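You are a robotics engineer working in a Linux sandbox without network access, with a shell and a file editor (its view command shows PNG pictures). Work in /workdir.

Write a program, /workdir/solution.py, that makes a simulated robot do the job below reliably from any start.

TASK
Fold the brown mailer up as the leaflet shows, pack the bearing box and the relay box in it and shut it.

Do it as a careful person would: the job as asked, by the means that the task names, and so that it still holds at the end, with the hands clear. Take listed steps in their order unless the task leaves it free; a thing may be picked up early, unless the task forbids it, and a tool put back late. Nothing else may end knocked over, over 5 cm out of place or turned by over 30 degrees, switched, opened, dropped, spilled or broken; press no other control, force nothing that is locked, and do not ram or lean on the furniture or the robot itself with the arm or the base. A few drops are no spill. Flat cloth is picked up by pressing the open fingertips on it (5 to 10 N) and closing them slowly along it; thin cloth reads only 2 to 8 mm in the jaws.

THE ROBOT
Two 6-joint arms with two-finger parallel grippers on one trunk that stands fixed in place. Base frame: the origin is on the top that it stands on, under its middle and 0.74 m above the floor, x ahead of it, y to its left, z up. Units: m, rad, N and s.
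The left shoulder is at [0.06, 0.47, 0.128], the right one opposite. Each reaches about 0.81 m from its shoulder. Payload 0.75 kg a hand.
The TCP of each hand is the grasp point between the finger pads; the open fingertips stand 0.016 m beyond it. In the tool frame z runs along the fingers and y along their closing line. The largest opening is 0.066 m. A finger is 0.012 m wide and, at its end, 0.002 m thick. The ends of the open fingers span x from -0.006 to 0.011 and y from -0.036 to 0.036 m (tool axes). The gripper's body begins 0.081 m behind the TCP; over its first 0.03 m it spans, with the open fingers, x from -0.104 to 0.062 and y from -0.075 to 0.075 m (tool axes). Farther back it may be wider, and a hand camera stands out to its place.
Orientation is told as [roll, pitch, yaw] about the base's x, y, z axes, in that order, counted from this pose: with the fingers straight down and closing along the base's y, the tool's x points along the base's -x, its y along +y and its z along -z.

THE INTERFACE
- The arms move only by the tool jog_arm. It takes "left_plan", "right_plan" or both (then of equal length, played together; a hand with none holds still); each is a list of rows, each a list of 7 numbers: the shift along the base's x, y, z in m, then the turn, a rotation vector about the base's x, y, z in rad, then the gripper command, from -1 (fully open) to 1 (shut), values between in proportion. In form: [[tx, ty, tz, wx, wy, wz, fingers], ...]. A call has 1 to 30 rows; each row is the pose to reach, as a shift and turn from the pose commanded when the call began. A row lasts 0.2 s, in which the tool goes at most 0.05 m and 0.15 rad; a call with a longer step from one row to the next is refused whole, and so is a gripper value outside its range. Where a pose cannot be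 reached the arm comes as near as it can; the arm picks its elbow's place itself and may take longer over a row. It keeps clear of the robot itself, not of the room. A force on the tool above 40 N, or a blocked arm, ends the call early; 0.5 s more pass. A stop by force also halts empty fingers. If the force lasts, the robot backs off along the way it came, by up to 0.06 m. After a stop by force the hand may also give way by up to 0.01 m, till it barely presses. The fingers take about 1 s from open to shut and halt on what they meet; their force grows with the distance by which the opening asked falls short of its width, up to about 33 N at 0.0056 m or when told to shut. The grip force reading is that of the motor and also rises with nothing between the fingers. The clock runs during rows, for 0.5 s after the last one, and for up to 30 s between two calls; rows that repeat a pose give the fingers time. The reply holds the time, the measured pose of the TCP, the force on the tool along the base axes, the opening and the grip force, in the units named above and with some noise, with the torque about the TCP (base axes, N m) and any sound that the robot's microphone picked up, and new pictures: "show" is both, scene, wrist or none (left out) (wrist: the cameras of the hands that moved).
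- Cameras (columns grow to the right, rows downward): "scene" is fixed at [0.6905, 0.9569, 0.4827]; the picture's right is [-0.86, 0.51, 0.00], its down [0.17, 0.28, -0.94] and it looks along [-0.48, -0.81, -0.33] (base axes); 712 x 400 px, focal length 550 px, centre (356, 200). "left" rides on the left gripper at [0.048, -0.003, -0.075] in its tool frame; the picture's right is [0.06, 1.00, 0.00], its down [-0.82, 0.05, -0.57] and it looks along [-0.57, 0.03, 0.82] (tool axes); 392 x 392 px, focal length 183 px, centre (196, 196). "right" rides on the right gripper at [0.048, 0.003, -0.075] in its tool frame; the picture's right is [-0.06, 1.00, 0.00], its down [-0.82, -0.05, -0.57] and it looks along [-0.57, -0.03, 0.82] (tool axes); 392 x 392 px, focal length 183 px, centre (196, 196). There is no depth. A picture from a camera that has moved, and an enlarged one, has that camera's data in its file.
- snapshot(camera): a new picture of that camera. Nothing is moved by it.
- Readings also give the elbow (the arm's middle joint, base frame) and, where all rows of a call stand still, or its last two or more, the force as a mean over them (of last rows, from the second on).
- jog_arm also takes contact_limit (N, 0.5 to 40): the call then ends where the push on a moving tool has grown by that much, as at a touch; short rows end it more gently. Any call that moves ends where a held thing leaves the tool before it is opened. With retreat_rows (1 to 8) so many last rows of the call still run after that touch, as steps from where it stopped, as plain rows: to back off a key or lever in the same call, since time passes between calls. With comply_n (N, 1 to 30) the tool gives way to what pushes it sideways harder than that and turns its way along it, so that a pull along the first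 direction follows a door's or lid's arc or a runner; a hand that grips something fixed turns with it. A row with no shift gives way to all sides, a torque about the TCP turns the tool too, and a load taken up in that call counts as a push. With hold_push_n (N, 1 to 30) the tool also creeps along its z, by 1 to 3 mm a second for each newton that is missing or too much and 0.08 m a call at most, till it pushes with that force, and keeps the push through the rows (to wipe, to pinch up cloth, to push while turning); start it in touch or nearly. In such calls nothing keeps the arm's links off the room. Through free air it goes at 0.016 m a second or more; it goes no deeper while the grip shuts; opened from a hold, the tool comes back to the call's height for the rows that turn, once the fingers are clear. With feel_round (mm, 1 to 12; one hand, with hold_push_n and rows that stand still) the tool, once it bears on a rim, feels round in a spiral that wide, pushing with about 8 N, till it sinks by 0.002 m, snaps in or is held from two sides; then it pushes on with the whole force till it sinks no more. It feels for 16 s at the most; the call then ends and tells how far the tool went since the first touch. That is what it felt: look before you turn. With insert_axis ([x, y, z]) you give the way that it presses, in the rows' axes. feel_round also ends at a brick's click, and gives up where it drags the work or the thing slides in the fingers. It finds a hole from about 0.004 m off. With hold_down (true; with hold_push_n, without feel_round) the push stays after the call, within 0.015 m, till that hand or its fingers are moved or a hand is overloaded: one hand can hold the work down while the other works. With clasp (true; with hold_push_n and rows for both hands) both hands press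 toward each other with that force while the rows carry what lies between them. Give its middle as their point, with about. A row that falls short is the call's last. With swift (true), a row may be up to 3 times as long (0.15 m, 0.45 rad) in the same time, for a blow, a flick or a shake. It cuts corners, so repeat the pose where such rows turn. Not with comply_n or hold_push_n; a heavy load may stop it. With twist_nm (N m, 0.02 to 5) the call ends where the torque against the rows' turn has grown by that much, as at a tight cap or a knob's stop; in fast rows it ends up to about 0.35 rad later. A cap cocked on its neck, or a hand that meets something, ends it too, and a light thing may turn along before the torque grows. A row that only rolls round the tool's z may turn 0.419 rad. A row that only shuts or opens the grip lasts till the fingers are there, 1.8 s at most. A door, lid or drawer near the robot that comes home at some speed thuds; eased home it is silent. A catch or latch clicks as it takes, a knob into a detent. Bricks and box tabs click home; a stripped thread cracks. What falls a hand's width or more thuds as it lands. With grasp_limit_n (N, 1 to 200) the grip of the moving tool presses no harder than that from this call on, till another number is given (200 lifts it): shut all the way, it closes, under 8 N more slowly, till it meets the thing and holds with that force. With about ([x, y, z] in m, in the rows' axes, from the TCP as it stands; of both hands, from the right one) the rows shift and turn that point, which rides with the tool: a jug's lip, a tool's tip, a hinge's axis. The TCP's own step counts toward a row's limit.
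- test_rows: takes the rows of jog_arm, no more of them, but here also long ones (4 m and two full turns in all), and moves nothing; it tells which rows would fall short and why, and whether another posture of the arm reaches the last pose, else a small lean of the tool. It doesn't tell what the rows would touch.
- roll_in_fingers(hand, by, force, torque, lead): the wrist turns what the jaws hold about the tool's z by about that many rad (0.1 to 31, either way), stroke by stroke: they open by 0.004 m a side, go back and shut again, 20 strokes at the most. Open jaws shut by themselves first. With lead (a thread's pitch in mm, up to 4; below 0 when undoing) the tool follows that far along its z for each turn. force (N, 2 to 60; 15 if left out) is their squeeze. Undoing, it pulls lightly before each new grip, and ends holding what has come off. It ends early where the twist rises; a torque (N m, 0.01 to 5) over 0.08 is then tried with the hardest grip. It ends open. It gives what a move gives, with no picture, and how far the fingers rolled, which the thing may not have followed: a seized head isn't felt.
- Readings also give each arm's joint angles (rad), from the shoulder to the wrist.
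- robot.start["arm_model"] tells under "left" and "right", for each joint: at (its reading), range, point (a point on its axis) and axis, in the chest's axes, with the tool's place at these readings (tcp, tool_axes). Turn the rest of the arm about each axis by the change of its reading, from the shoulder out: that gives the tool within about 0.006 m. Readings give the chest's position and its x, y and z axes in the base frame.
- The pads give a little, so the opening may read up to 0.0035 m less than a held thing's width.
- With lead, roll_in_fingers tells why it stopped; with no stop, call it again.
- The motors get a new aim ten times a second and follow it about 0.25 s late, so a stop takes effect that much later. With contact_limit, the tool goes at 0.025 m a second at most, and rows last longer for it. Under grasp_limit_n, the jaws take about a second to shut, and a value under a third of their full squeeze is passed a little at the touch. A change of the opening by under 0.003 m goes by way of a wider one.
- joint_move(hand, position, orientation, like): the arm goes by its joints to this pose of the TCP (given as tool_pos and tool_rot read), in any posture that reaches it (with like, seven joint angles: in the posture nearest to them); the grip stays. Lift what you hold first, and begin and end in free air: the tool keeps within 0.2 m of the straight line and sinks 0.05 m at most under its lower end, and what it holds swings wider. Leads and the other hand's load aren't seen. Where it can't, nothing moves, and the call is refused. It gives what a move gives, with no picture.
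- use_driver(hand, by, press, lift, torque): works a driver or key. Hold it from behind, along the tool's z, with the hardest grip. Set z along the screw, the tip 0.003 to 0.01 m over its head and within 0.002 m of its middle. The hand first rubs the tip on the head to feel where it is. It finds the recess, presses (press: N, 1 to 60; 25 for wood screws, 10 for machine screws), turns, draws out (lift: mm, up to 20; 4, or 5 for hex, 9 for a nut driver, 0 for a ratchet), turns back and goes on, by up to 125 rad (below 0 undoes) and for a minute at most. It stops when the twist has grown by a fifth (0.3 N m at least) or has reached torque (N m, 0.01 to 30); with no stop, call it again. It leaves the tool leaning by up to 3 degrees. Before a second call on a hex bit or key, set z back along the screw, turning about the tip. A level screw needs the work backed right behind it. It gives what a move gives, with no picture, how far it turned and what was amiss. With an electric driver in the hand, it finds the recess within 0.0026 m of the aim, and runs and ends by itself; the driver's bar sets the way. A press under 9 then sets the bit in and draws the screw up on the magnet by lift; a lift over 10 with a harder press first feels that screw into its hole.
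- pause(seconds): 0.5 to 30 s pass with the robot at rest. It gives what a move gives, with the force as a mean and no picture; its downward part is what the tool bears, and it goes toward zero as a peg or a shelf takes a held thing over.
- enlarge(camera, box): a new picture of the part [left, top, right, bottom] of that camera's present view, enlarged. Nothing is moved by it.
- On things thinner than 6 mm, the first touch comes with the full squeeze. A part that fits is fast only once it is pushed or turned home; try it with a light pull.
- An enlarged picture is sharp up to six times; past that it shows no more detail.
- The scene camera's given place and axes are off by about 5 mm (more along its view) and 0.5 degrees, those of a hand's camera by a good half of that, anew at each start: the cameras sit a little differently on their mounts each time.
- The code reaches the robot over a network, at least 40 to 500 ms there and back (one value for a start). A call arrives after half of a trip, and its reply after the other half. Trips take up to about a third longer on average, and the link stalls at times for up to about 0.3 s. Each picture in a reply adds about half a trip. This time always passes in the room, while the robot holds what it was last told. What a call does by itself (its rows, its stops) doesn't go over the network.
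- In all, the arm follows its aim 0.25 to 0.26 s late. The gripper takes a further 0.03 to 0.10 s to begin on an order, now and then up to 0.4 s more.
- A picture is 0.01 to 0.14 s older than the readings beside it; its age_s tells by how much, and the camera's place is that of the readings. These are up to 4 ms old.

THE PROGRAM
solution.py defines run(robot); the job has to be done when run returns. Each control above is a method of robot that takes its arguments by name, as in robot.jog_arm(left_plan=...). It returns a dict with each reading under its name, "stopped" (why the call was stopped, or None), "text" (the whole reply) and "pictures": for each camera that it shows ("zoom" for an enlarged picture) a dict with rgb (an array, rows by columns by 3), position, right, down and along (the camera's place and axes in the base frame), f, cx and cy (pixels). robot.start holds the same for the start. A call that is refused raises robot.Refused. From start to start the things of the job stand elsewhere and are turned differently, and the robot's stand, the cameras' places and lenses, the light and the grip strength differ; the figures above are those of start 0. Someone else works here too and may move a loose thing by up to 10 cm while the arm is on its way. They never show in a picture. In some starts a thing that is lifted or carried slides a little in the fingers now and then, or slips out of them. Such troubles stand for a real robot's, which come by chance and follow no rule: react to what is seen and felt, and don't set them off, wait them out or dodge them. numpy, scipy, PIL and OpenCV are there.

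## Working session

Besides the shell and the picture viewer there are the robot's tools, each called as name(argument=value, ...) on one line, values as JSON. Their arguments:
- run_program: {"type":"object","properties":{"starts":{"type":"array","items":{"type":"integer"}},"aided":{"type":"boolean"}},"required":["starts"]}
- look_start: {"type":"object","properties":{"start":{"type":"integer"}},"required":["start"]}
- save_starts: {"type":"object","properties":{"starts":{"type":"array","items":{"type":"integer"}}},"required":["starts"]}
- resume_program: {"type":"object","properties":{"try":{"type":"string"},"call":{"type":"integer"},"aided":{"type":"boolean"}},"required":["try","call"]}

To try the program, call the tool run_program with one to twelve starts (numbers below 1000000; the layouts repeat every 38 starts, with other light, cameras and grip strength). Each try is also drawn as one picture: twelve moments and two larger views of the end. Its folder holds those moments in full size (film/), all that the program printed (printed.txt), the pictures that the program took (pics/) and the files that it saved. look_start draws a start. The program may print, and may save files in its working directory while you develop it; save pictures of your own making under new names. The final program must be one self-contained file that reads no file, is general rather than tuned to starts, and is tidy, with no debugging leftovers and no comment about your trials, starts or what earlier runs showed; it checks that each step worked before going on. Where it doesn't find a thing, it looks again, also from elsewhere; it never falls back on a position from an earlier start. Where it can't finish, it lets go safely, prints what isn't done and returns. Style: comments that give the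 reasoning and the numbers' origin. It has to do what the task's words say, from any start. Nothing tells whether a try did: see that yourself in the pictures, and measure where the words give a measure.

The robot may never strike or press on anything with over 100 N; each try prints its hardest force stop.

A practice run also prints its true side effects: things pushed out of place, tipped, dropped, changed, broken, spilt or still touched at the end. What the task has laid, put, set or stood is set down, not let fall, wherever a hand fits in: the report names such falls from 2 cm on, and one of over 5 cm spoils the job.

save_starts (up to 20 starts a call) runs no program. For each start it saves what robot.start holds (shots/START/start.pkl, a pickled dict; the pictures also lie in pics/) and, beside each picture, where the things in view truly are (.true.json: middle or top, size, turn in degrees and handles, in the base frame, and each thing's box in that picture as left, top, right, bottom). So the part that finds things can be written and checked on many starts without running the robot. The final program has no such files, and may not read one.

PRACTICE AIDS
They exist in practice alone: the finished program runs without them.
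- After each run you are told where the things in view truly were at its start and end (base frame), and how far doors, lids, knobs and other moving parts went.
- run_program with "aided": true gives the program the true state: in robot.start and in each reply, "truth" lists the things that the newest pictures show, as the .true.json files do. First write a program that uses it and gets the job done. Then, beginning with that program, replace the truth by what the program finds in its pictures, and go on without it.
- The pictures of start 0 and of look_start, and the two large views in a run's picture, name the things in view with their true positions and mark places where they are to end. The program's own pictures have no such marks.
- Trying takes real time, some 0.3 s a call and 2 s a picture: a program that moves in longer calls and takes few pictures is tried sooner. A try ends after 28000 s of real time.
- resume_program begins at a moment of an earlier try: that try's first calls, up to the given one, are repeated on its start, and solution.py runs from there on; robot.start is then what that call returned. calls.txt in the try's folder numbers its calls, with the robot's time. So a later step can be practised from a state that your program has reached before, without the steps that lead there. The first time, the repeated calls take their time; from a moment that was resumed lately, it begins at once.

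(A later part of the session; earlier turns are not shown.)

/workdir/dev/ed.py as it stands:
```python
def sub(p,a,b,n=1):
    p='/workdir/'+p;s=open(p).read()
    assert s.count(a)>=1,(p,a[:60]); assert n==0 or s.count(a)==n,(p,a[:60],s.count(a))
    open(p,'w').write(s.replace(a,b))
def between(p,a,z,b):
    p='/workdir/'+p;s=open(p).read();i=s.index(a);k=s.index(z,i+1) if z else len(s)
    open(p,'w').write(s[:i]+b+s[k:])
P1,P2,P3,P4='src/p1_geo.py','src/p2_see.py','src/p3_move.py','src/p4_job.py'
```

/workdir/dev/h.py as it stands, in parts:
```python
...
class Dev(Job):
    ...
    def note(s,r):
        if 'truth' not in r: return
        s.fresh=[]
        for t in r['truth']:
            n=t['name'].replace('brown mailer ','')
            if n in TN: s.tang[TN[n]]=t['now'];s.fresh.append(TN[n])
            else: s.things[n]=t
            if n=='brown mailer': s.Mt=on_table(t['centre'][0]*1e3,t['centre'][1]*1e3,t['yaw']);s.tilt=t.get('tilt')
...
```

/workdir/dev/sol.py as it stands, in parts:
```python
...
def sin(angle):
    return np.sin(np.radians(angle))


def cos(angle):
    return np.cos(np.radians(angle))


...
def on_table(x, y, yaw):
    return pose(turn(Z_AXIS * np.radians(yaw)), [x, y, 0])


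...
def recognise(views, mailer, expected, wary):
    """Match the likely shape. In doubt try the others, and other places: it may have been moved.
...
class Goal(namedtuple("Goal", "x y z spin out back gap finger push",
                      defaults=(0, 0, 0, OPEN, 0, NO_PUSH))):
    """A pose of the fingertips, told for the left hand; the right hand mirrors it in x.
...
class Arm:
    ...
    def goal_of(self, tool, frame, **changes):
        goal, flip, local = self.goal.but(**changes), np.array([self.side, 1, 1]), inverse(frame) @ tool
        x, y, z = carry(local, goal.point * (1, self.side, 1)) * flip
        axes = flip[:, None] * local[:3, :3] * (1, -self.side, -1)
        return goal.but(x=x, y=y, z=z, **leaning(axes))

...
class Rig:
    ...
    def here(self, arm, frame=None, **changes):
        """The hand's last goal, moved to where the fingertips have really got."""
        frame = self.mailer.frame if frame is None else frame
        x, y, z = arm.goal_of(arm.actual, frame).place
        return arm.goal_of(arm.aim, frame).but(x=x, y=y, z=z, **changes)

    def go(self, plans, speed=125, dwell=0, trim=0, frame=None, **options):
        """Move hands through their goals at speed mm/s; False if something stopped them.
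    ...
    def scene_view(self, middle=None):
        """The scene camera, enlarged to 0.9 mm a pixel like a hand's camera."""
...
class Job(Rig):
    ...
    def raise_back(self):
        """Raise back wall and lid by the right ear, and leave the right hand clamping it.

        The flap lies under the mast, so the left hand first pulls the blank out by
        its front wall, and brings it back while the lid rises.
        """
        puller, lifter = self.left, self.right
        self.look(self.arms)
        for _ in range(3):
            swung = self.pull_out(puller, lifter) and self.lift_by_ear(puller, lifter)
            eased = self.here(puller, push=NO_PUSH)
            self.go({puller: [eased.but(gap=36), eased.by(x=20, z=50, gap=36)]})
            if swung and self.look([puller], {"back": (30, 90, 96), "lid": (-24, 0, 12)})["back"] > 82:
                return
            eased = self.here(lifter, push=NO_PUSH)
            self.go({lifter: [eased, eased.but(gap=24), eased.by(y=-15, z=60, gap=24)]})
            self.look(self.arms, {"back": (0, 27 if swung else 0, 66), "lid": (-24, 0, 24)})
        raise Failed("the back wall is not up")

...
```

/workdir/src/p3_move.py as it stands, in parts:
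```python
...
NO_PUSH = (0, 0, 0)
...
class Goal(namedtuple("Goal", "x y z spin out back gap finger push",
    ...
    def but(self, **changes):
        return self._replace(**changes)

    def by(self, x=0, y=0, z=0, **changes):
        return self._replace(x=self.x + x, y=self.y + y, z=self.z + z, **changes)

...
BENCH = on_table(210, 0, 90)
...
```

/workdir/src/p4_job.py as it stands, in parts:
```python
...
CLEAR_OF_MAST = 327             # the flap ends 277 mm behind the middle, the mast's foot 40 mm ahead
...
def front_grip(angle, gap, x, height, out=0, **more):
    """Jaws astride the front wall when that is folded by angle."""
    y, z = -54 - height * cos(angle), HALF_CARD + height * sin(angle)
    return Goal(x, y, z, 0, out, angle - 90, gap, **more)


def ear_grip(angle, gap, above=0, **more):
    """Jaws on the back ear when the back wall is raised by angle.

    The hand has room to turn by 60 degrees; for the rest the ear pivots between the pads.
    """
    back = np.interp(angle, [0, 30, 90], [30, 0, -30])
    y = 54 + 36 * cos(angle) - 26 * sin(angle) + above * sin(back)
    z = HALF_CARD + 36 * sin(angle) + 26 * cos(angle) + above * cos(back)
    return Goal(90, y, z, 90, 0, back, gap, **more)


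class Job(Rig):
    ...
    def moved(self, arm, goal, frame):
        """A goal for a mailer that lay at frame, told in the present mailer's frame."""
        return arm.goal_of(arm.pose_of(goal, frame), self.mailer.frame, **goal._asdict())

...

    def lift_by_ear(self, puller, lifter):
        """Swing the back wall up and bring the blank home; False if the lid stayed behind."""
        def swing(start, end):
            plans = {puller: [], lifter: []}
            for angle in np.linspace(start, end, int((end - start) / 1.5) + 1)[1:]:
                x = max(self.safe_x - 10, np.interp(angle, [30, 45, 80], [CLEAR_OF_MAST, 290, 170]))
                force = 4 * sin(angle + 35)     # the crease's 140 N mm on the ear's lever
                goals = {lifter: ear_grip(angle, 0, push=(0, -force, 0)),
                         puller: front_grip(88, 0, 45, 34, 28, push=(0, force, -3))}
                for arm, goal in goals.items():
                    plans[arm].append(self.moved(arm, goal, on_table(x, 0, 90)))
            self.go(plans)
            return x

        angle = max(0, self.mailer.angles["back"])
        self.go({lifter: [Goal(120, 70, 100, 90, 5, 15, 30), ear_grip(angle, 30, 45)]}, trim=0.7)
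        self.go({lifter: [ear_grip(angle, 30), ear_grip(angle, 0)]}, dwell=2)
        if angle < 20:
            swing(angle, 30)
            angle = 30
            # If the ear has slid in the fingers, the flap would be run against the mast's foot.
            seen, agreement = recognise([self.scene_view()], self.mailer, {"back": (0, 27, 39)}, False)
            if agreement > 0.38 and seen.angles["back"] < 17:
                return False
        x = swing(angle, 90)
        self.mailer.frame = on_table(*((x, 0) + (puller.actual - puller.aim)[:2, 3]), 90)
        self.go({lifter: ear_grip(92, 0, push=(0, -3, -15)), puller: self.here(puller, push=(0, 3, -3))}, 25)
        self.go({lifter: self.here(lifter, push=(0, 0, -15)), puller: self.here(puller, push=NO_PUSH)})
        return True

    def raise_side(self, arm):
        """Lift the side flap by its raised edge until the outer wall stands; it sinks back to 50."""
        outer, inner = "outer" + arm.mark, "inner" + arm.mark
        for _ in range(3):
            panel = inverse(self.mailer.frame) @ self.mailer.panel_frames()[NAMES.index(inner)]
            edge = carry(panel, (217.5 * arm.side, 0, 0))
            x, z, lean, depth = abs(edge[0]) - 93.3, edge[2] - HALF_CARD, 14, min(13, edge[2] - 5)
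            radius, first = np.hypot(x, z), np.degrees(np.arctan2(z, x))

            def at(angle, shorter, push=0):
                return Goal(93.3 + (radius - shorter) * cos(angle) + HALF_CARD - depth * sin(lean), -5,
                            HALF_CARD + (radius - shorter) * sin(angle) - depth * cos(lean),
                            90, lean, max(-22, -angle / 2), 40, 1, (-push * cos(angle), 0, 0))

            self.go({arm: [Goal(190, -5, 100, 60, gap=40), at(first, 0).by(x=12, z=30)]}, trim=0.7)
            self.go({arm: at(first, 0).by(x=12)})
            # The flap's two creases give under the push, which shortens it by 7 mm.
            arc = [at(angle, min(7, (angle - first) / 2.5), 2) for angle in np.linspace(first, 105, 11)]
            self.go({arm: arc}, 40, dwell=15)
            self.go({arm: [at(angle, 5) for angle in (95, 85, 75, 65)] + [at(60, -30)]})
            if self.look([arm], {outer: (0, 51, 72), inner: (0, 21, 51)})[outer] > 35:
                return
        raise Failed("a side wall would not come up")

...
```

View /tmp/m.png

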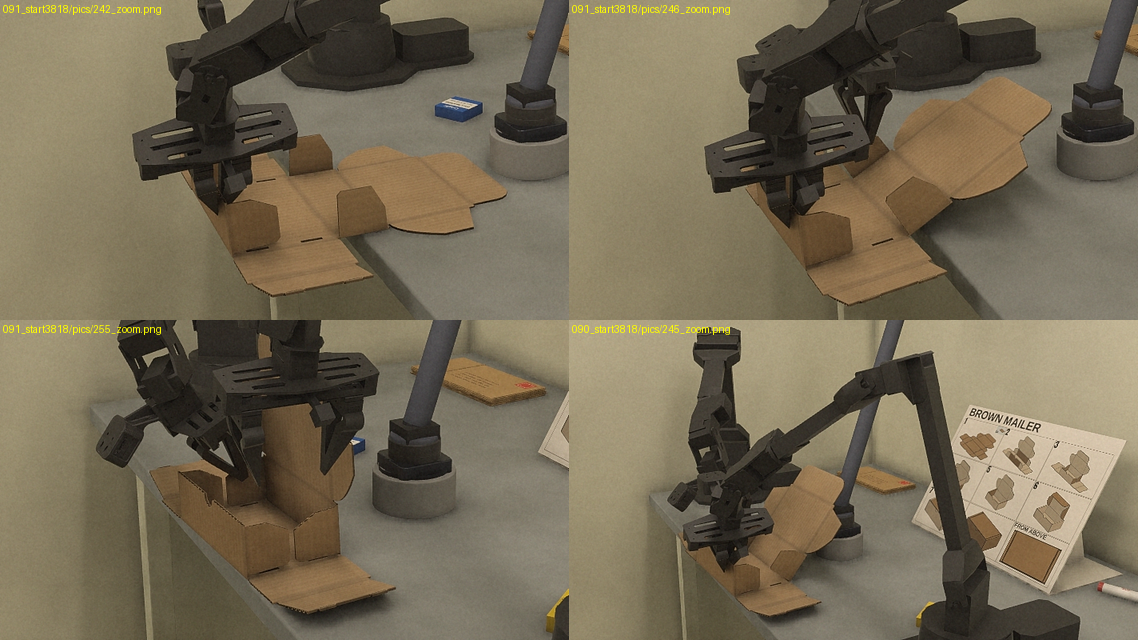

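```bash
cd /workdir && cat > dev/swing.py <<'E'
from h import *
import h
def run_swing(robot,src,n=4,last=5):
    g0=Dev.go
    def rep(s,tag):
        t=s.things['brown mailer'];F=s.D@s.Mt;b=s.tang['back']
        l=s.left.goal_of(s.left.actual,F).place;r=s.right.goal_of(s.right.actual,F).place
        dz=t['centre'][2]*1e3-2
        y,z=r[1]-54,r[2]-1.5
        print(tag,'M',np.array(t['centre'])*1e3,t['yaw'],'t',t.get('tilt'),'back %.0f front %.0f'%(b,s.tang['front']),'L',l.round(),'e',(s.left.actual-s.left.aim)[:3,3].round(),'R ear(%.0f %.0f)'%(y*cos(b)+z*sin(b),-y*sin(b)+z*cos(b)),'e',(s.right.actual-s.right.aim)[:3,3].round())
    def go_(s,plans,*a,**k):
        w=sys._getframe(1).f_code.co_name
        if w=='swing':
            for i in range(0,len(plans[s.left]),n):
                ok=g0(s,{a:p[i:i+n] for a,p in plans.items()});rep(s,'sw')
            return ok
        ok=g0(s,plans,*a,**k)
        if w=='lift_by_ear': rep(s,'--')
        return ok
    Dev.go=go_
    h.go(robot,src=src,first=5,last=last)
E
cat > mkw.sh <<'E'
cd /workdir; cat src/p[1-4]*.py > dev/sol.py
cat > /workdir/solution.py <<F
import sys; sys.path.insert(0,'/workdir/dev')
from swing import *
def run(robot): run_swing(robot,$1)
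F
E
sh mkw.sh "'091_start3818'"
```

```text
(no output)
```

resume_program(try="091_start3818", call=197, aided=true)

```text
start 3818: the program ran to its end; ended at 453 s after 35 calls; force stops 0; side effects: spares mailer left back ear is still touched; picture: runs/101_start3818/film.png
truly, at the start (base frame, m): brown mailer middle [0.132, 0.017, 0.002], turned 103.0 degrees; bearing box middle [0.0, -0.206, 0.008], turned -62.0 degrees; brown mailer inside top [0.128, 0.016, 0.003], turned 103.0 degrees; relay box middle [0.006, 0.328, 0.009], turned -145.0 degrees; brown mailer front wall middle [0.213, 0.036, 0.002], turned to 0.0 degrees (shut 90.0, open 0.0); brown mailer left front ear middle [0.237, -0.075, 0.002], turned to -0.0 degrees (shut 90.0, open 0.0); brown mailer left outer wall middle [0.159, -0.103, 0.002], turned to -0.0 degrees (shut 90.0, open 0.0); brown mailer right front ear middle [0.186, 0.146, 0.002], turned to -0.0 degrees (shut 90.0, open 0.0); brown mailer left wall top middle [0.167, -0.135, 0.002], turned to 0.0 degrees (shut 90.0, open 0.0); brown mailer left inner wall middle [0.174, -0.166, 0.002], turned to 0.0 degrees (shut 90.0, open 0.0); brown mailer right outer wall middle [0.104, 0.137, 0.002], turned to -0.0 degrees (shut 90.0, open 0.0); brown mailer back wall middle [0.05, -0.002, 0.002], turned to -0.0 degrees (shut 90.0, open 0.0); brown mailer left back ear middle [0.077, -0.112, 0.002], turned to 0.0 degrees (shut 90.0, open 0.0); brown mailer right wall top middle [0.097, 0.169, 0.002], turned to 0.0 degrees (shut 90.0, open 0.0); brown mailer right inner wall middle [0.089, 0.2, 0.002], turned to 0.0 degrees (shut 90.0, open 0.0); brown mailer right back ear middle [0.026, 0.109, 0.002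], turned to 0.0 degrees (shut 90.0, open 0.0)
truly, at the end (base frame, m): brown mailer middle [0.203, 0.008, 0.002], turned 93.0 degrees; bearing box middle [0.0, -0.206, 0.008], turned -62.0 degrees; brown mailer inside top [0.199, 0.008, 0.003], turned 93.0 degrees; relay box middle [0.006, 0.328, 0.009], turned -145.0 degrees; brown mailer left back ear middle [0.18, -0.084, 0.029], turned to 87.4 degrees (shut 90.0, open 0.0); brown mailer left front ear middle [0.24, -0.078, 0.03], turned to 94.3 degrees (shut 90.0, open 0.0); brown mailer left outer wall middle [0.211, -0.114, 0.002], turned to 0.5 degrees (shut 90.0, open 0.0); brown mailer left lid wing middle [0.162, -0.098, 0.113], turned to 0.8 degrees (shut 90.0, open 0.0); brown mailer left wall top middle [0.213, -0.147, 0.002], turned to 1.1 degrees (shut 90.0, open 0.0); brown mailer right lid wing middle [0.149, 0.109, 0.113], turned to 0.5 degrees (shut 90.0, open 0.0); brown mailer back wall middle [0.151, 0.005, 0.031], turned to 92.6 degrees (shut 90.0, open 0.0); brown mailer left inner wall middle [0.215, -0.178, 0.01], turned to 14.2 degrees (shut 90.0, open 0.0); brown mailer front wall middle [0.258, 0.012, 0.031], turned to 87.9 degrees (shut 90.0, open 0.0); brown mailer lid middle [0.155, 0.006, 0.113], turned to 0.7 degrees (shut 90.0, open 0.0); brown mailer right front ear middle [0.229, 0.099, 0.031], turned to 92.4 degrees (shut 90.0, open 0.0); brown mailer right inner wall middle [0.192, 0.195, 0.01], turned to 14.7 degrees (shut 90.0, open 0.0)
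truly, parts that move: brown mailer front wall turns from 90 (shut) to 0 (open) degrees: 0 at the start, 0 to 147.8 on the way, 87.9 at the end; brown mailer left front ear turns from 90 (shut) to 0 (open) degrees: -0 at the start, -27.5 to 158 on the way, 94.3 at the end; brown mailer left outer wall turns from 90 (shut) to 0 (open) degrees: -0 at the start, -0.2 to 0.7 on the way, 0.5 at the end; brown mailer right front ear turns from 90 (shut) to 0 (open) degrees: -0 at the start, -27.5 to 157 on the way, 92.4 at the end; brown mailer left wall top turns from 90 (shut) to 0 (open) degrees: 0 at the start, 0 to 8.2 on the way, 1.1 at the end; brown mailer left inner wall turns from 90 (shut) to 0 (open) degrees: 0 at the start, 0 to 38 on the way, 14.2 at the end; brown mailer right outer wall turns from 90 (shut) to 0 (open) degrees: -0 at the start, -0.2 to 0.5 on the way, 0 at the end; brown mailer back wall turns from 90 (shut) to 0 (open) degrees: -0 at the start, -0 to 92.6 on the way, 92.6 at the end
```

```bash
cd /workdir && cat runs/101_start3818/out.txt
```

```text
-- M [334.  -2.   4.] 90.0 t 2 back 1 front 85 L [ 45. -58.  39.] e [ 1. -0.  2.] R ear(62 67) e [ 0. -0.  2.]
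-- M [334.  -2.   4.] 89.0 t 2 back 1 front 85 L [ 46. -58.  38.] e [ 1. -0.  2.] R ear(37 25) e [ 0. -1.  0.]
sw M [333.   2.  -2.] 91.0 t 4 back 2 front 92 L [ 45. -57.  28.] e [-1.  5. -8.] R ear(35 27) e [-1. -0. -2.]
sw M [333.   2.  -2.] 92.0 t 5 back 7 front 92 L [ 44. -58.  27.] e [-1.  5. -8.] R ear(35 28) e [-1. -1. -1.]
sw M [333.   3.  -2.] 92.0 t 5 back 12 front 93 L [ 43. -58.  27.] e [-1.  5. -8.] R ear(35 28) e [-1. -0. -1.]
sw M [334.   3.  -2.] 92.0 t 5 back 18 front 93 L [ 44. -58.  28.] e [-0.  6. -8.] R ear(35 28) e [-0.  0. -0.]
sw M [334.   3.  -2.] 92.0 t 5 back 24 front 93 L [ 44. -58.  28.] e [-0.  6. -8.] R ear(35 29) e [0. 0. 0.]
sw M [321.   5.  -3.] 92.0 t 6 back 26 front 93 L [ 44. -58.  25.] e [  2.   8. -10.] R ear(33 30) e [ 1.  0. -1.]
sw M [307.   5.  -3.] 93.0 t 6 back 29 front 93 L [ 43. -58.  25.] e [  2.   8. -10.] R ear(34 30) e [ 1.  0. -1.]
sw M [299.   6.  -2.] 95.0 t 6 back 32 front 93 L [ 44. -58.  27.] e [10. 11. -9.] R ear(35 30) e [10. -1. -0.]
sw M [276.   5.   0.] 94.0 t 6 back 35 front 93 L [ 44. -58.  28.] e [ 8. 10. -7.] R ear(36 33) e [ 4. -1.  3.]
sw M [259.   5.   1.] 94.0 t 4 back 39 front 93 L [ 44. -57.  31.] e [10. 10. -5.] R ear(38 31) e [ 4. -1.  4.]
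sw M [241.   5.   2.] 94.0 t 3 back 44 front 92 L [ 44. -56.  33.] e [12.  9. -3.] R ear(39 30) e [ 4. -1.  5.]
sw M [222.   5.   2.] 93.0 t 1 back 48 front 92 L [ 44. -55.  34.] e [13.  9. -1.] R ear(38 28) e [ 3. -0.  5.]
sw M [206.   5.   2.] 94.0 t 0 back 52 front 92 L [ 44. -54.  35.] e [17.  9. -0.] R ear(38 26) e [6. 0. 6.]
sw M [203.   6.   2.] 94.0 t 0 back 55 front 92 L [ 43. -55.  35.] e [18. 10. -0.] R ear(38 27) e [6. 0. 8.]
sw M [203.   6.   2.] 94.0 t 0 back 59 front 92 L [ 43. -55.  35.] e [17. 10. -0.] R ear(38 26) e [ 4.  1. 10.]
-- M [202.   8.   2.] 94.0 t 0 back 93 front 91 L [ 44. -55.  35.] e [-1.  3. -0.] R ear(34 29) e [13. -5. -3.]
-- M [203.   8.   2.] 94.0 t 0 back 93 front 88 L [ 44. -57.  35.] e [ 3.  0. -0.] R ear(34 28) e [-0.  1.  0.]
ok5@231 DONE t=453
```

```bash
cd /workdir && python3 - <<'E'
import sys; sys.path.insert(0,'dev')
from ed import *
sub(P4,"        def swing(start, end):","        def swing(start, end, grip):")
sub(P4,"""                goals = {lifter: ear_grip(angle, 0, push=(0, -force, 0)),
                         puller: front_grip(88, 0, 45, 34, 28, push=(0, force, -3))}
""","""                down = np.interp(angle, [60, 80], [0, 3])     # till then the floor may overhang the table
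                goals = {lifter: ear_grip(angle, 0, push=(0, -force, 0)),
                         puller: front_grip(88, 0, 45, 34, 28, push=(0, force, -down))}
""")
sub(P4,"            self.go(plans)\n            return x","            self.go(plans, grasp_limit_n=grip)\n            return x")
sub(P4,"swing(angle, 30)","swing(angle, 30, 200)")
sub(P4,"x = swing(angle, 90)","x = swing(angle, 90, 12)    # in a full grip the ear would not pivot")
sub(P4,"""        self.go({lifter: ear_grip(92, 0, push=(0, -3, -15)), puller: self.here(puller, push=(0, 3, -3))}, 25)
""","""        self.go({lifter: ear_grip(92, 0, push=(0, -3, -15)), puller: self.here(puller, push=(0, 3, -3))},
                25, grasp_limit_n=200)
""")
E
sh mkw.sh "'091_start3818'"
```

```text
(no output)
```

resume_program(try="091_start3818", call=197, aided=true)

```text
start 3818: the program ran to its end; ended at 454 s after 35 calls; force stops 0; side effects: spares mailer left back ear is still touched; picture: runs/102_start3818/film.png
truly, at the start (base frame, m): brown mailer middle [0.132, 0.017, 0.002], turned 103.0 degrees; bearing box middle [0.0, -0.206, 0.008], turned -62.0 degrees; brown mailer inside top [0.128, 0.016, 0.003], turned 103.0 degrees; relay box middle [0.006, 0.328, 0.009], turned -145.0 degrees; brown mailer front wall middle [0.213, 0.036, 0.002], turned to 0.0 degrees (shut 90.0, open 0.0); brown mailer left front ear middle [0.237, -0.075, 0.002], turned to -0.0 degrees (shut 90.0, open 0.0); brown mailer left outer wall middle [0.159, -0.103, 0.002], turned to -0.0 degrees (shut 90.0, open 0.0); brown mailer right front ear middle [0.186, 0.146, 0.002], turned to -0.0 degrees (shut 90.0, open 0.0); brown mailer left wall top middle [0.167, -0.135, 0.002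], turned to 0.0 degrees (shut 90.0, open 0.0); brown mailer left inner wall middle [0.174, -0.166, 0.002], turned to 0.0 degrees (shut 90.0, open 0.0); brown mailer right outer wall middle [0.104, 0.137, 0.002], turned to -0.0 degrees (shut 90.0, open 0.0); brown mailer back wall middle [0.05, -0.002, 0.002], turned to -0.0 degrees (shut 90.0, open 0.0); brown mailer left back ear middle [0.077, -0.112, 0.002], turned to 0.0 degrees (shut 90.0, open 0.0); brown mailer right wall top middle [0.097, 0.169, 0.002], turned to 0.0 degrees (shut 90.0, open 0.0); brown mailer right inner wall middle [0.089, 0.2, 0.002], turned to 0.0 degrees (shut 90.0, open 0.0); brown mailer right back ear middle [0.026, 0.109, 0.002], turned to 0.0 degrees (shut 90.0, open 0.0)
truly, at the end (base frame, m): brown mailer middle [0.204, 0.009, 0.002], turned 93.0 degrees; bearing box middle [0.0, -0.206, 0.008], turned -62.0 degrees; brown mailer inside top [0.2, 0.008, 0.003], turned 93.0 degrees; relay box middle [0.006, 0.328, 0.009], turned -145.0 degrees; brown mailer left back ear middle [0.181, -0.084, 0.029], turned to 87.5 degrees (shut 90.0, open 0.0); brown mailer left front ear middle [0.241, -0.077, 0.03], turned to 94.3 degrees (shut 90.0, open 0.0); brown mailer left outer wall middle [0.212, -0.114, 0.002], turned to 0.7 degrees (shut 90.0, open 0.0); brown mailer left lid wing middle [0.163, -0.098, 0.113], turned to 0.8 degrees (shut 90.0, open 0.0); brown mailer left wall top middle [0.214, -0.147, 0.002], turned to 1.1 degrees (shut 90.0, open 0.0); brown mailer right lid wing middle [0.15, 0.109, 0.113], turned to 0.5 degrees (shut 90.0, open 0.0); brown mailer back wall middle [0.152, 0.006, 0.031], turned to 92.6 degrees (shut 90.0, open 0.0); brown mailer left inner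 wall middle [0.215, -0.178, 0.01], turned to 14.2 degrees (shut 90.0, open 0.0); brown mailer front wall middle [0.259, 0.012, 0.031], turned to 88.3 degrees (shut 90.0, open 0.0); brown mailer lid middle [0.156, 0.006, 0.113], turned to 0.6 degrees (shut 90.0, open 0.0); brown mailer right front ear middle [0.23, 0.099, 0.03], turned to 92.4 degrees (shut 90.0, open 0.0); brown mailer right back ear middle [0.17, 0.094, 0.029], turned to 95.5 degrees (shut 90.0, open 0.0)
truly, parts that move: brown mailer front wall turns from 90 (shut) to 0 (open) degrees: 0 at the start, 0 to 92.6 on the way, 88.3 at the end; brown mailer left front ear turns from 90 (shut) to 0 (open) degrees: -0 at the start, -0 to 94.3 on the way, 94.3 at the end; brown mailer left outer wall turns from 90 (shut) to 0 (open) degrees: -0 at the start, -0 to 0.9 on the way, 0.7 at the end; brown mailer right front ear turns from 90 (shut) to 0 (open) degrees: -0 at the start, -0 to 92.5 on the way, 92.4 at the end; brown mailer left wall top turns from 90 (shut) to 0 (open) degrees: 0 at the start, 0 to 1.1 on the way, 1.1 at the end; brown mailer left inner wall turns from 90 (shut) to 0 (open) degrees: 0 at the start, 0 to 14.2 on the way, 14.2 at the end; brown mailer right outer wall turns from 90 (shut) to 0 (open) degrees: -0 at the start, -0 to -0 on the way, 0 at the end; brown mailer back wall turns from 90 (shut) to 0 (open) degrees: -0 at the start, -0 to 92.6 on the way, 92.6 at the end
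```

```bash
cd /workdir && cat runs/102_start3818/out.txt
```

```text
-- M [335.  -3.   5.] 90.0 t 2 back 1 front 85 L [ 45. -57.  38.] e [ 1. -1.  2.] R ear(61 67) e [ 1. -0.  3.]
-- M [335.  -3.   5.] 90.0 t 2 back 1 front 85 L [ 45. -58.  38.] e [ 1. -1.  2.] R ear(39 25) e [-0. -1. -0.]
sw M [335.   1.   0.] 91.0 t 2 back 4 front 90 L [ 44. -57.  31.] e [ 0.  3. -4.] R ear(37 26) e [-1. -1. -2.]
sw M [335.   1.  -1.] 91.0 t 2 back 10 front 91 L [ 45. -56.  31.] e [-0.  3. -5.] R ear(36 25) e [-0. -1. -2.]
sw M [335.   2.   0.] 91.0 t 4 back 13 front 92 L [ 45. -56.  30.] e [-0.  5. -6.] R ear(36 29) e [-1. -1.  0.]
sw M [335.   3.   0.] 92.0 t 4 back 19 front 92 L [ 44. -56.  30.] e [-1.  6. -6.] R ear(37 28) e [-0. -0.  1.]
sw M [335.   3.   0.] 92.0 t 4 back 25 front 92 L [ 44. -57.  30.] e [ 0.  6. -5.] R ear(36 28) e [0. 0. 1.]
sw M [323.   4.  -1.] 92.0 t 5 back 27 front 92 L [ 44. -57.  28.] e [ 3.  7. -7.] R ear(35 30) e [2. 0. 0.]
sw M [310.   4.  -1.] 92.0 t 5 back 30 front 92 L [ 45. -56.  28.] e [ 4.  7. -7.] R ear(35 30) e [ 2.  0. -0.]
sw M [300.   6.  -1.] 94.0 t 4 back 33 front 92 L [ 44. -56.  29.] e [10. 10. -6.] R ear(36 29) e [ 9. -1. -1.]
sw M [277.   4.   1.] 94.0 t 4 back 36 front 93 L [ 43. -57.  31.] e [ 8.  8. -5.] R ear(38 30) e [ 3. -2.  2.]
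sw M [260.   4.   2.] 93.0 t 3 back 40 front 92 L [ 44. -56.  33.] e [12.  8. -3.] R ear(37 30) e [ 5. -1.  3.]
sw M [242.   4.   2.] 93.0 t 0 back 46 front 92 L [ 45. -55.  34.] e [13.  8. -1.] R ear(37 27) e [ 5. -1.  2.]
sw M [223.   4.   2.] 93.0 t 0 back 48 front 92 L [ 44. -54.  34.] e [14.  8. -1.] R ear(38 26) e [ 3. -0.  4.]
sw M [206.   5.   2.] 94.0 t 0 back 52 front 92 L [ 44. -55.  34.] e [17. 10. -1.] R ear(38 26) e [6. 0. 6.]
sw M [204.   6.   2.] 94.0 t 0 back 55 front 92 L [ 43. -54.  34.] e [18. 10. -1.] R ear(38 26) e [6. 0. 8.]
sw M [204.   6.   2.] 94.0 t 0 back 58 front 92 L [ 43. -54.  34.] e [18. 10. -1.] R ear(38 26) e [ 5.  1. 10.]
-- M [203.   7.   2.] 94.0 t 0 back 93 front 92 L [ 45. -55.  34.] e [-0.  2.  0.] R ear(34 29) e [13. -6. -2.]
-- M [204.   8.   2.] 94.0 t 0 back 93 front 89 L [ 44. -57.  34.] e [ 3.  1. -0.] R ear(34 28) e [-0.  1. -0.]
ok5@231 DONE t=453
```

```bash
cd /workdir && python3 - <<'E'
import sys; sys.path.insert(0,'dev')
from ed import *
sub('dev/swing.py',"(s.right.actual-s.right.aim)[:3,3].round())","(s.right.actual-s.right.aim)[:3,3].round(),'g',s.r['right_grip_force'],'lean %.0f'%s.right.goal_of(s.right.actual,F).back)")
sub(P4,"x = swing(angle, 90, 12)","x = swing(angle, 90, 5)")
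E
sh mkw.sh "'091_start3818',8"
```

```text
(no output)
```

resume_program(try="091_start3818", call=197, aided=true)

```text
start 3818: the program ran to its end; ended at 448 s after 28 calls; force stops 0; side effects: spares mailer left back ear is still touched; picture: runs/103_start3818/film.png
truly, at the start (base frame, m): brown mailer middle [0.132, 0.017, 0.002], turned 103.0 degrees; bearing box middle [0.0, -0.206, 0.008], turned -62.0 degrees; brown mailer inside top [0.128, 0.016, 0.003], turned 103.0 degrees; relay box middle [0.006, 0.328, 0.009], turned -145.0 degrees; brown mailer front wall middle [0.213, 0.036, 0.002], turned to 0.0 degrees (shut 90.0, open 0.0); brown mailer left front ear middle [0.237, -0.075, 0.002], turned to -0.0 degrees (shut 90.0, open 0.0); brown mailer left outer wall middle [0.159, -0.103, 0.002], turned to -0.0 degrees (shut 90.0, open 0.0); brown mailer right front ear middle [0.186, 0.146, 0.002], turned to -0.0 degrees (shut 90.0, open 0.0); brown mailer left wall top middle [0.167, -0.135, 0.002], turned to 0.0 degrees (shut 90.0, open 0.0); brown mailer left inner wall middle [0.174, -0.166, 0.002], turned to 0.0 degrees (shut 90.0, open 0.0); brown mailer right outer wall middle [0.104, 0.137, 0.002], turned to -0.0 degrees (shut 90.0, open 0.0); brown mailer back wall middle [0.05, -0.002, 0.002], turned to -0.0 degrees (shut 90.0, open 0.0); brown mailer left back ear middle [0.077, -0.112, 0.002], turned to 0.0 degrees (shut 90.0, open 0.0); brown mailer right wall top middle [0.097, 0.169, 0.002], turned to 0.0 degrees (shut 90.0, open 0.0); brown mailer right inner wall middle [0.089, 0.2, 0.002], turned to 0.0 degrees (shut 90.0, open 0.0); brown mailer right back ear middle [0.026, 0.109, 0.002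], turned to 0.0 degrees (shut 90.0, open 0.0)
truly, at the end (base frame, m): brown mailer middle [0.202, 0.007, 0.002], turned 93.0 degrees; bearing box middle [0.0, -0.206, 0.008], turned -62.0 degrees; brown mailer inside top [0.198, 0.007, 0.003], turned 93.0 degrees; relay box middle [0.006, 0.328, 0.009], turned -145.0 degrees; brown mailer left back ear middle [0.179, -0.085, 0.029], turned to 87.8 degrees (shut 90.0, open 0.0); brown mailer left front ear middle [0.239, -0.079, 0.03], turned to 94.3 degrees (shut 90.0, open 0.0); brown mailer left outer wall middle [0.21, -0.116, 0.002], turned to 0.7 degrees (shut 90.0, open 0.0); brown mailer left lid wing middle [0.161, -0.099, 0.113], turned to 0.8 degrees (shut 90.0, open 0.0); brown mailer left wall top middle [0.212, -0.149, 0.002], turned to 1.1 degrees (shut 90.0, open 0.0); brown mailer right lid wing middle [0.148, 0.108, 0.113], turned to 0.5 degrees (shut 90.0, open 0.0); brown mailer back wall middle [0.15, 0.004, 0.031], turned to 92.6 degrees (shut 90.0, open 0.0); brown mailer left inner wall middle [0.214, -0.18, 0.01], turned to 14.2 degrees (shut 90.0, open 0.0); brown mailer front wall middle [0.257, 0.01, 0.031], turned to 88.1 degrees (shut 90.0, open 0.0); brown mailer lid middle [0.154, 0.004, 0.113], turned to 0.7 degrees (shut 90.0, open 0.0); brown mailer right front ear middle [0.228, 0.098, 0.03], turned to 92.4 degrees (shut 90.0, open 0.0); brown mailer right inner wall middle [0.191, 0.194, 0.01], turned to 14.7 degrees (shut 90.0, open 0.0)
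truly, parts that move: brown mailer front wall turns from 90 (shut) to 0 (open) degrees: 0 at the start, 0 to 92.6 on the way, 88.1 at the end; brown mailer left front ear turns from 90 (shut) to 0 (open) degrees: -0 at the start, -0 to 94.3 on the way, 94.3 at the end; brown mailer left outer wall turns from 90 (shut) to 0 (open) degrees: -0 at the start, -0 to 1 on the way, 0.7 at the end; brown mailer right front ear turns from 90 (shut) to 0 (open) degrees: -0 at the start, -0 to 92.5 on the way, 92.4 at the end; brown mailer left wall top turns from 90 (shut) to 0 (open) degrees: 0 at the start, 0 to 1.1 on the way, 1.1 at the end; brown mailer left inner wall turns from 90 (shut) to 0 (open) degrees: 0 at the start, 0 to 14.2 on the way, 14.2 at the end; brown mailer right outer wall turns from 90 (shut) to 0 (open) degrees: -0 at the start, -0 to -0 on the way, 0 at the end; brown mailer back wall turns from 90 (shut) to 0 (open) degrees: -0 at the start, -0 to 92.6 on the way, 92.6 at the end
```

```bash
cd /workdir && cat runs/103_start3818/out.txt
```

```text
-- M [334.  -2.   5.] 90.0 t 2 back 1 front 85 L [ 45. -58.  38.] e [ 1. -0.  2.] R ear(63 66) e [-1. -0.  2.] g 0.0 lean 30
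-- M [334.  -2.   5.] 89.0 t 2 back 1 front 85 L [ 45. -58.  38.] e [ 1. -1.  2.] R ear(37 25) e [ 1. -1.  0.] g 33.1 lean 30
sw M [335.   2.  -1.] 91.0 t 4 back 8 front 92 L [ 45. -56.  29.] e [ 0.  4. -7.] R ear(35 27) e [ 1. -0. -1.] g 33.3 lean 18
sw M [335.   3.   0.] 92.0 t 4 back 19 front 92 L [ 43. -57.  29.] e [ 0.  5. -7.] R ear(36 29) e [ 1. -0.  0.] g 33.2 lean 6
sw M [335.   3.   0.] 92.0 t 5 back 24 front 93 L [ 43. -57.  29.] e [-0.  5. -7.] R ear(35 30) e [ 1. -0.  1.] g 32.9 lean 1
sw M [309.   4.   0.] 92.0 t 5 back 30 front 93 L [ 44. -57.  28.] e [ 4.  6. -7.] R ear(34 31) e [ 2. -0.  1.] g 32.9 lean -6
sw M [277.   5.   1.] 93.0 t 4 back 37 front 92 L [ 43. -56.  30.] e [ 8.  8. -5.] R ear(36 31) e [4. 0. 2.] g 33.3 lean -12
sw M [240.   4.   2.] 94.0 t 2 back 44 front 92 L [ 44. -56.  32.] e [11.  9. -3.] R ear(38 30) e [ 5. -1.  4.] g 33.7 lean -17
sw M [205.   5.   2.] 93.0 t 0 back 53 front 92 L [ 44. -54.  34.] e [16.  9. -1.] R ear(37 27) e [6. 0. 5.] g 33.1 lean -23
sw M [202.   5.   2.] 94.0 t 0 back 59 front 92 L [ 43. -55.  34.] e [16.  9. -1.] R ear(37 27) e [ 4.  0. 10.] g 32.9 lean -30
-- M [201.   6.   2.] 94.0 t 0 back 93 front 91 L [ 44. -55.  33.] e [-1.  2. -1.] R ear(33 30) e [13. -5. -3.] g 33.0 lean -29
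-- M [202.   7.   2.] 94.0 t 0 back 93 front 88 L [ 43. -58.  34.] e [3. 0. 0.] R ear(33 29) e [-0.  1. -0.] g 33.2 lean -29
ok5@224 DONE t=448
```

```bash
cd /workdir && python3 - <<'E'
import sys; sys.path.insert(0,'dev')
from ed import *
sub('dev/swing.py',"for a,p in plans.items()});","for a,p in plans.items()},**k);")
sub(P4,"x = swing(angle, 90, 5)","x = swing(angle, 90, 12)")
E
sh mkw.sh "'091_start3818',6"
```

```text
(no output)
```

resume_program(try="091_start3818", call=197, aided=true)

```text
start 3818: the program ran to its end; ended at 512 s after 51 calls; force stops 4, the hardest at 40 N; side effects: spares mailer front is still touched; spares mailer flap is still touched; spares mailer left back ear is still touched; picture: runs/104_start3818/film.png
truly, at the start (base frame, m): brown mailer middle [0.132, 0.017, 0.002], turned 103.0 degrees; bearing box middle [0.0, -0.206, 0.008], turned -62.0 degrees; brown mailer inside top [0.128, 0.016, 0.003], turned 103.0 degrees; relay box middle [0.006, 0.328, 0.009], turned -145.0 degrees; brown mailer front wall middle [0.213, 0.036, 0.002], turned to 0.0 degrees (shut 90.0, open 0.0); brown mailer left front ear middle [0.237, -0.075, 0.002], turned to -0.0 degrees (shut 90.0, open 0.0); brown mailer left outer wall middle [0.159, -0.103, 0.002], turned to -0.0 degrees (shut 90.0, open 0.0); brown mailer right front ear middle [0.186, 0.146, 0.002], turned to -0.0 degrees (shut 90.0, open 0.0); brown mailer left wall top middle [0.167, -0.135, 0.002], turned to 0.0 degrees (shut 90.0, open 0.0); brown mailer left inner wall middle [0.174, -0.166, 0.002], turned to 0.0 degrees (shut 90.0, open 0.0); brown mailer right outer wall middle [0.104, 0.137, 0.002], turned to -0.0 degrees (shut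 90.0, open 0.0); brown mailer back wall middle [0.05, -0.002, 0.002], turned to -0.0 degrees (shut 90.0, open 0.0); brown mailer left back ear middle [0.077, -0.112, 0.002], turned to 0.0 degrees (shut 90.0, open 0.0); brown mailer right wall top middle [0.097, 0.169, 0.002], turned to 0.0 degrees (shut 90.0, open 0.0); brown mailer right inner wall middle [0.089, 0.2, 0.002], turned to 0.0 degrees (shut 90.0, open 0.0); brown mailer right back ear middle [0.026, 0.109, 0.002], turned to 0.0 degrees (shut 90.0, open 0.0)
truly, at the end (base frame, m): brown mailer middle [0.289, -0.002, 0.033], turned 83.0 degrees; bearing box middle [0.0, -0.206, 0.008], turned -62.0 degrees; brown mailer inside top [0.284, -0.001, 0.033], turned 83.0 degrees; relay box middle [0.006, 0.328, 0.009], turned -145.0 degrees; brown mailer left back ear middle [0.202, -0.088, 0.037], turned to 75.1 degrees (shut 90.0, open 0.0); brown mailer front wall middle [0.324, -0.002, 0.085], turned to 86.3 degrees (shut 90.0, open 0.0); brown mailer right front ear middle [0.314, 0.088, 0.068], turned to 92.4 degrees (shut 90.0, open 0.0); brown mailer left lid wing middle [0.12, -0.086, 0.029], turned to 0.8 degrees (shut 90.0, open 0.0); brown mailer left outer wall middle [0.274, -0.123, 0.041], turned to -0.6 degrees (shut 90.0, open 0.0); brown mailer left front ear middle [0.293, -0.088, 0.08], turned to 94.2 degrees (shut 90.0, open 0.0); brown mailer left wall top middle [0.27, -0.156, 0.043], turned to 0.9 degrees (shut 90.0, open 0.0); brown mailer right outer wall middle [0.303, 0.12, 0.025], turned to 1.4 degrees (shut 90.0, open 0.0); brown mailer back wall middle [0.212, 0.006, 0.008], turned to 27.8 degrees (shut 90.0, open 0.0); brown mailer left inner wall middle [0.263, -0.186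, 0.052], turned to 14.2 degrees (shut 90.0, open 0.0); brown mailer lid middle [0.132, 0.016, 0.021], turned to 15.5 degrees (shut 90.0, open 0.0); brown mailer right wall top middle [0.306, 0.153, 0.024], turned to 0.9 degrees (shut 90.0, open 0.0)
truly, parts that move: brown mailer front wall turns from 90 (shut) to 0 (open) degrees: 0 at the start, 0 to 92.6 on the way, 86.3 at the end; brown mailer left front ear turns from 90 (shut) to 0 (open) degrees: -0 at the start, -0 to 94.3 on the way, 94.2 at the end; brown mailer left outer wall turns from 90 (shut) to 0 (open) degrees: -0 at the start, -0.6 to 0.8 on the way, -0.6 at the end; brown mailer right front ear turns from 90 (shut) to 0 (open) degrees: -0 at the start, -0 to 92.5 on the way, 92.4 at the end; brown mailer left wall top turns from 90 (shut) to 0 (open) degrees: 0 at the start, 0 to 1.1 on the way, 0.9 at the end; brown mailer left inner wall turns from 90 (shut) to 0 (open) degrees: 0 at the start, 0 to 14.2 on the way, 14.2 at the end; brown mailer right outer wall turns from 90 (shut) to 0 (open) degrees: -0 at the start, -0.1 to 2 on the way, 1.4 at the end; brown mailer back wall turns from 90 (shut) to 0 (open) degrees: -0 at the start, -0 to 43.4 on the way, 27.8 at the end
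```

```bash
cd /workdir && cat runs/104_start3818/out.txt
```

```text
-- M [334.  -2.   5.] 90.0 t 2 back 1 front 85 L [ 45. -58.  38.] e [ 1. -0.  2.] R ear(62 67) e [-0. -1.  3.] g 0.2 lean 30
-- M [335.  -2.   4.] 89.0 t 2 back 1 front 85 L [ 46. -57.  38.] e [1. 0. 2.] R ear(38 25) e [ 1. -1. -0.] g 33.1 lean 30
sw M [335.   2.  -1.] 91.0 t 2 back 6 front 90 L [ 45. -56.  30.] e [ 0.  4. -6.] R ear(36 24) e [-1. -0. -3.] g 33.3 lean 21
sw M [335.   2.  -1.] 92.0 t 4 back 13 front 92 L [ 44. -57.  29.] e [-0.  5. -7.] R ear(36 28) e [ 0. -0. -0.] g 32.8 lean 12
sw M [335.   3.  -1.] 92.0 t 4 back 22 front 92 L [ 45. -57.  29.] e [-0.  6. -7.] R ear(36 28) e [ 0.  0. -0.] g 32.9 lean 3
sw M [335.   3.   0.] 92.0 t 4 back 25 front 92 L [ 45. -57.  29.] e [-0.  6. -6.] R ear(36 29) e [1. 0. 1.] g 33.0 lean 0
sw M [318.   4.  -1.] 93.0 t 5 back 28 front 93 L [ 44. -57.  28.] e [ 4.  8. -8.] R ear(35 29) e [ 4. -1. -0.] g 13.7 lean -4
sw M [298.   5.  -1.] 95.0 t 5 back 32 front 93 L [ 44. -57.  29.] e [ 7. 11. -7.] R ear(35 29) e [ 9. -2. -1.] g 13.2 lean -8
sw M [272.   4.   0.] 96.0 t 3 back 33 front 93 L [ 43. -56.  30.] e [11. 10. -5.] R ear(38 28) e [ 6. -3.  0.] g 11.7 lean -13
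sw M [244.   2.   2.] 96.0 t 0 back 40 front 93 L [ 44. -55.  34.] e [12.  8. -1.] R ear(38 25) e [ 5. -3.  0.] g 12.1 lean -18
sw M [217.   4.   2.] 95.0 t 0 back 42 front 93 L [ 44. -54.  34.] e [16.  9. -1.] R ear(37 26) e [ 4. -1.  3.] g 12.3 lean -22
sw M [208.   5.   2.] 96.0 t 0 back 43 front 93 L [ 44. -53.  34.] e [19. 11. -1.] R ear(38 25) e [ 3. -0.  5.] g 12.8 lean -26
sw M [207.   5.   2.] 96.0 t 0 back 43 front 93 L [ 44. -54.  34.] e [19. 11. -1.] R ear(37 25) e [-1.  0.  7.] g 14.4 lean -30
  !! 221 raise_back:1311/lift_by_ear:1360 ['stopped in row 5 (right hand): the force on the tool passed its limit at 40 N (the reading']
-- M [213.  12.   2.] 94.0 t 0 back 43 front 89 L [ 45. -56.  34.] e [0. 0. 0.] R ear(37 25) e [0. 0. 0.] g 33.5 lean -31
-- M [213.  13.   2.] 94.0 t 0 back 43 front 89 L [ 44. -57.  34.] e [1. 0. 0.] R ear(37 24) e [-1.  1. -0.] g 33.3 lean -30
-- M [334.  -1.  -3.] 89.0 t 3 back 19 front 82 L [ 44. -60.  40.] e [ 1. -1.  3.] R ear(63 67) e [2. 2. 5.] g 0.0 lean 14
-- M [336.   1.  -3.] 88.0 t 3 back 19 front 82 L [ 44. -59.  39.] e [3. 1. 3.] R ear(40 24) e [-0. -1.  1.] g 32.9 lean 14
sw M [335.   2.  -7.] 92.0 t 2 back 24 front 92 L [ 43. -56.  33.] e [-1.  4. -2.] R ear(37 27) e [ 1. -2.  1.] g 32.8 lean 5
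sw M [335.   2.  -6.] 92.0 t 2 back 28 front 92 L [ 43. -55.  33.] e [-2.  4. -2.] R ear(37 28) e [ 2. -2.  2.] g 33.4 lean 1
sw M [317.   3.  -7.] 93.0 t 3 back 32 front 93 L [ 42. -55.  32.] e [ 2.  5. -3.] R ear(36 28) e [ 5. -3.  0.] g 13.6 lean -4
sw M [311.   3.   2.] 92.0 t 4 back 35 front 93 L [ 42. -52.  46.] e [17.  4. 11.] R ear(41 27) e [13. -3.  2.] g 13.7 lean -8
sw M [303.   1.  14.] 88.0 t 13 back 33 front 93 L [ 44. -42.  64.] e [33.  2. 28.] R ear(49 25) e [13.  0.  4.] g 14.1 lean -12
  !! 245 lift_by_ear:1358/swing:1345 ['stopped in row 6 (left hand): the force on the tool passed its limit at 40 N (the readings']
sw M [297.   0.  23.] 86.0 t 19 back 28 front 88 L [ 46. -41.  78.] e [0. 0. 0.] R ear(53 24) e [0. 0. 0.] g 12.1 lean -15
  !! 246 lift_by_ear:1358/swing:1345 ['stopped in row 6 (left hand): the force on the tool passed its limit at 40 N (the readings']
sw M [292.  -1.  29.] 84.0 t 23 back 27 front 87 L [ 47. -38.  85.] e [0. 0. 0.] R ear(57 26) e [0. 0. 0.] g 12.2 lean -19
  !! 247 lift_by_ear:1358/swing:1345 ['stopped in row 6 (left hand): the force on the tool passed its limit at 40 N (the readings']
FAILED 5 raise the back wall 247 Failed('the hands keep being stopped')
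```

```bash
cd /workdir && for r in 091_start3830 085_start33 085_start37 085_start71 085_start23 085_start26 076_start87 076_start88 076_start90; do echo $r; sed -n '/== 5/,/== 6/p' runs/$r/log.txt | grep -E 'w[0-9] -\[' | tail -4 | head -3 | sed 's/^[0-9]* [a-z_:0-9/]* //' ; done
```

```text
091_start3830
+[47 62 36] e[  5 -12   0] F[ -6 -15   3] w2 -[ 94 160  48] e[ 0  3 11] F[13  9  8] w2 | front=92 back=52 dM(5 112 2) t0
+[47 62 36] e[  5 -12   0] F[ -5 -13   2] w2 -[ 92 154  48] e[-1 -2 11] F[ 7  5 16] w2 | back=60
+[ 46 -56  36] e[1 0 0] F[12  5  6] w2 -[94 11 34] e[  4 -16  -3] F[11  6 19] w2 | front=90 back=93 bear-=86
085_start33
085_start37
085_start71
085_start23
085_start26
076_start87
+[ 55 -24  34] e[  9 -97  -2] F[ -6 -15   1] w2 -[90 94 46] e[  0 -62   8] F[10  7  2] w2 | front=92 back=26 dM(6 29 4) t3
+[54 62 34] e[  9 -11  -2] F[ -5 -13   2] w2 -[ 90 157  44] e[0 1 6] F[16 12 11] w2 | front=91 back=59 dM(4 85 -0) t0
+[ 48 -56  34] e[ 3 -1  0] F[-9 -8  1] w2 -[94 17 32] e[  4 -10  -4] F[13  6 16] w2 | back=90 bear-=87 dM(4 -0 -0) t0
076_start88
+[ 56 -30  34] e[  10 -100   -1] F[ -4 -16   2] w2 -[88 93 45] e[ -1 -62   7] F[9 8 1] w2 | front=92 back=26 dM(7 26 3) t3
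+[58 58 33] e[ 12 -13  -2] F[ 3 -9 -1] w2 -[ 87 156  45] e[-2  2  8] F[15 12 12] w2 | front=91 back=59 dM(5 86 -0) t0
+[ 49 -55  34] e[4 0 0] F[-6 -9  2] w2 -[94 18 32] e[ 4 -9 -4] F[20 10 17] w2 | back=93 dM(4 1 -0) t0
076_start90
+[ 54 -27  34] e[  10 -123   -2] F[ -5 -17   1] w2 -[91 91 46] e[ -2 -86   8] F[6 8 1] w2 | back=26 front=93 dM(6 26 4) t3
+[52 81 34] e[  9 -15  -2] F[ -1 -15   1] w2 -[ 93 174  45] e[ 0 -4  7] F[14  9 12] w2 | back=58 bear-=88 dM(6 106 1) t0
+[ 47 -55  34] e[2 1 0] F[ 0 -3  9] w3 -[96 14 31] e[  6 -12  -5] F[17  9 17] w2 | back=93
```

```bash
cd /workdir && python3 - <<'E'
import sys; sys.path.insert(0,'dev')
from ed import *
between(P4,"    def lift_by_ear(self","    def raise_side(",'''    def lift_by_ear(self, puller, lifter):
        """Swing the back wall up and bring the blank home; False if the lid stayed behind."""
        wall = front_grip(88, 0, 45, 34, 28)

        def swing(start, end):
            plans = {puller: [], lifter: []}
            for angle in np.linspace(start, end, int((end - start) / 1.5) + 1)[1:]:
                x = max(self.safe_x - 10, np.interp(angle, [30, 45, 80], [CLEAR_OF_MAST, 290, 170]))
                force = 4 * sin(angle + 35)     # the crease's 140 N mm on the ear's lever
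                # A floor that lies wholly past the table's edge is carried back over it, or it would catch.
                rise = min(np.interp(x - self.first_x, [140, 165], [0, 10]), angle - start + 10 * (start == 30))
                goals = {lifter: ear_grip(angle, 0, push=(0, -force, 0)),
                         puller: wall.but(push=(0, force, np.interp(angle, [60, 80], [0, -3])))}
                for arm, goal in goals.items():
                    plans[arm].append(self.moved(arm, goal.by(z=rise), on_table(x, 0, 90)))
            return self.go(plans)

        angle = max(0, self.mailer.angles["back"])
        self.go({lifter: [Goal(120, 70, 100, 90, 5, 15, 30), ear_grip(angle, 30, 45)]}, trim=0.7)
        self.go({lifter: [ear_grip(angle, 30), ear_grip(angle, 0)]}, dwell=2)
        if angle < 20:
            swing(angle, 30)
            angle = 30
            # If the ear has slid in the fingers, the flap would be run against the mast's foot.
            seen, agreement = recognise([self.scene_view()], self.mailer, {"back": (0, 27, 39)}, False)
            if agreement > 0.38 and seen.angles["back"] < 17:
                return False
        arrived = swing(angle, 90)
        self.mailer.frame = BENCH @ on_table(*(self.here(puller, BENCH).place - wall.place)[:2], 0)
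        if arrived:
            self.go({lifter: ear_grip(92, 0, push=(0, -3, -15)), puller: self.here(puller, push=(0, 3, -3))}, 25)
            self.go({lifter: self.here(lifter, push=(0, 0, -15)), puller: self.here(puller, push=NO_PUSH)})
        return arrived

''')
sub(P4,"min(np.interp(x - self.first_x, [140, 165], [0, 10]), angle - start + 10 * (start == 30))","min(angle / 2, np.interp(x - self.first_x, [140, 165], [0, 10]))")
sub(P4,"""    The hand has room to turn by 60 degrees; for the rest the ear pivots between the pads.
    \"\"\"
    back = np.interp(angle, [0, 30, 90], [30, 0, -30])""","""    The hand has room to turn along for 80 degrees; for the rest the ear pivots between the pads.
    \"\"\"
    back = max(50 - angle, -30)""")
E
sh mkw.sh "'091_start3818',6"
```

```text
(no output)
```

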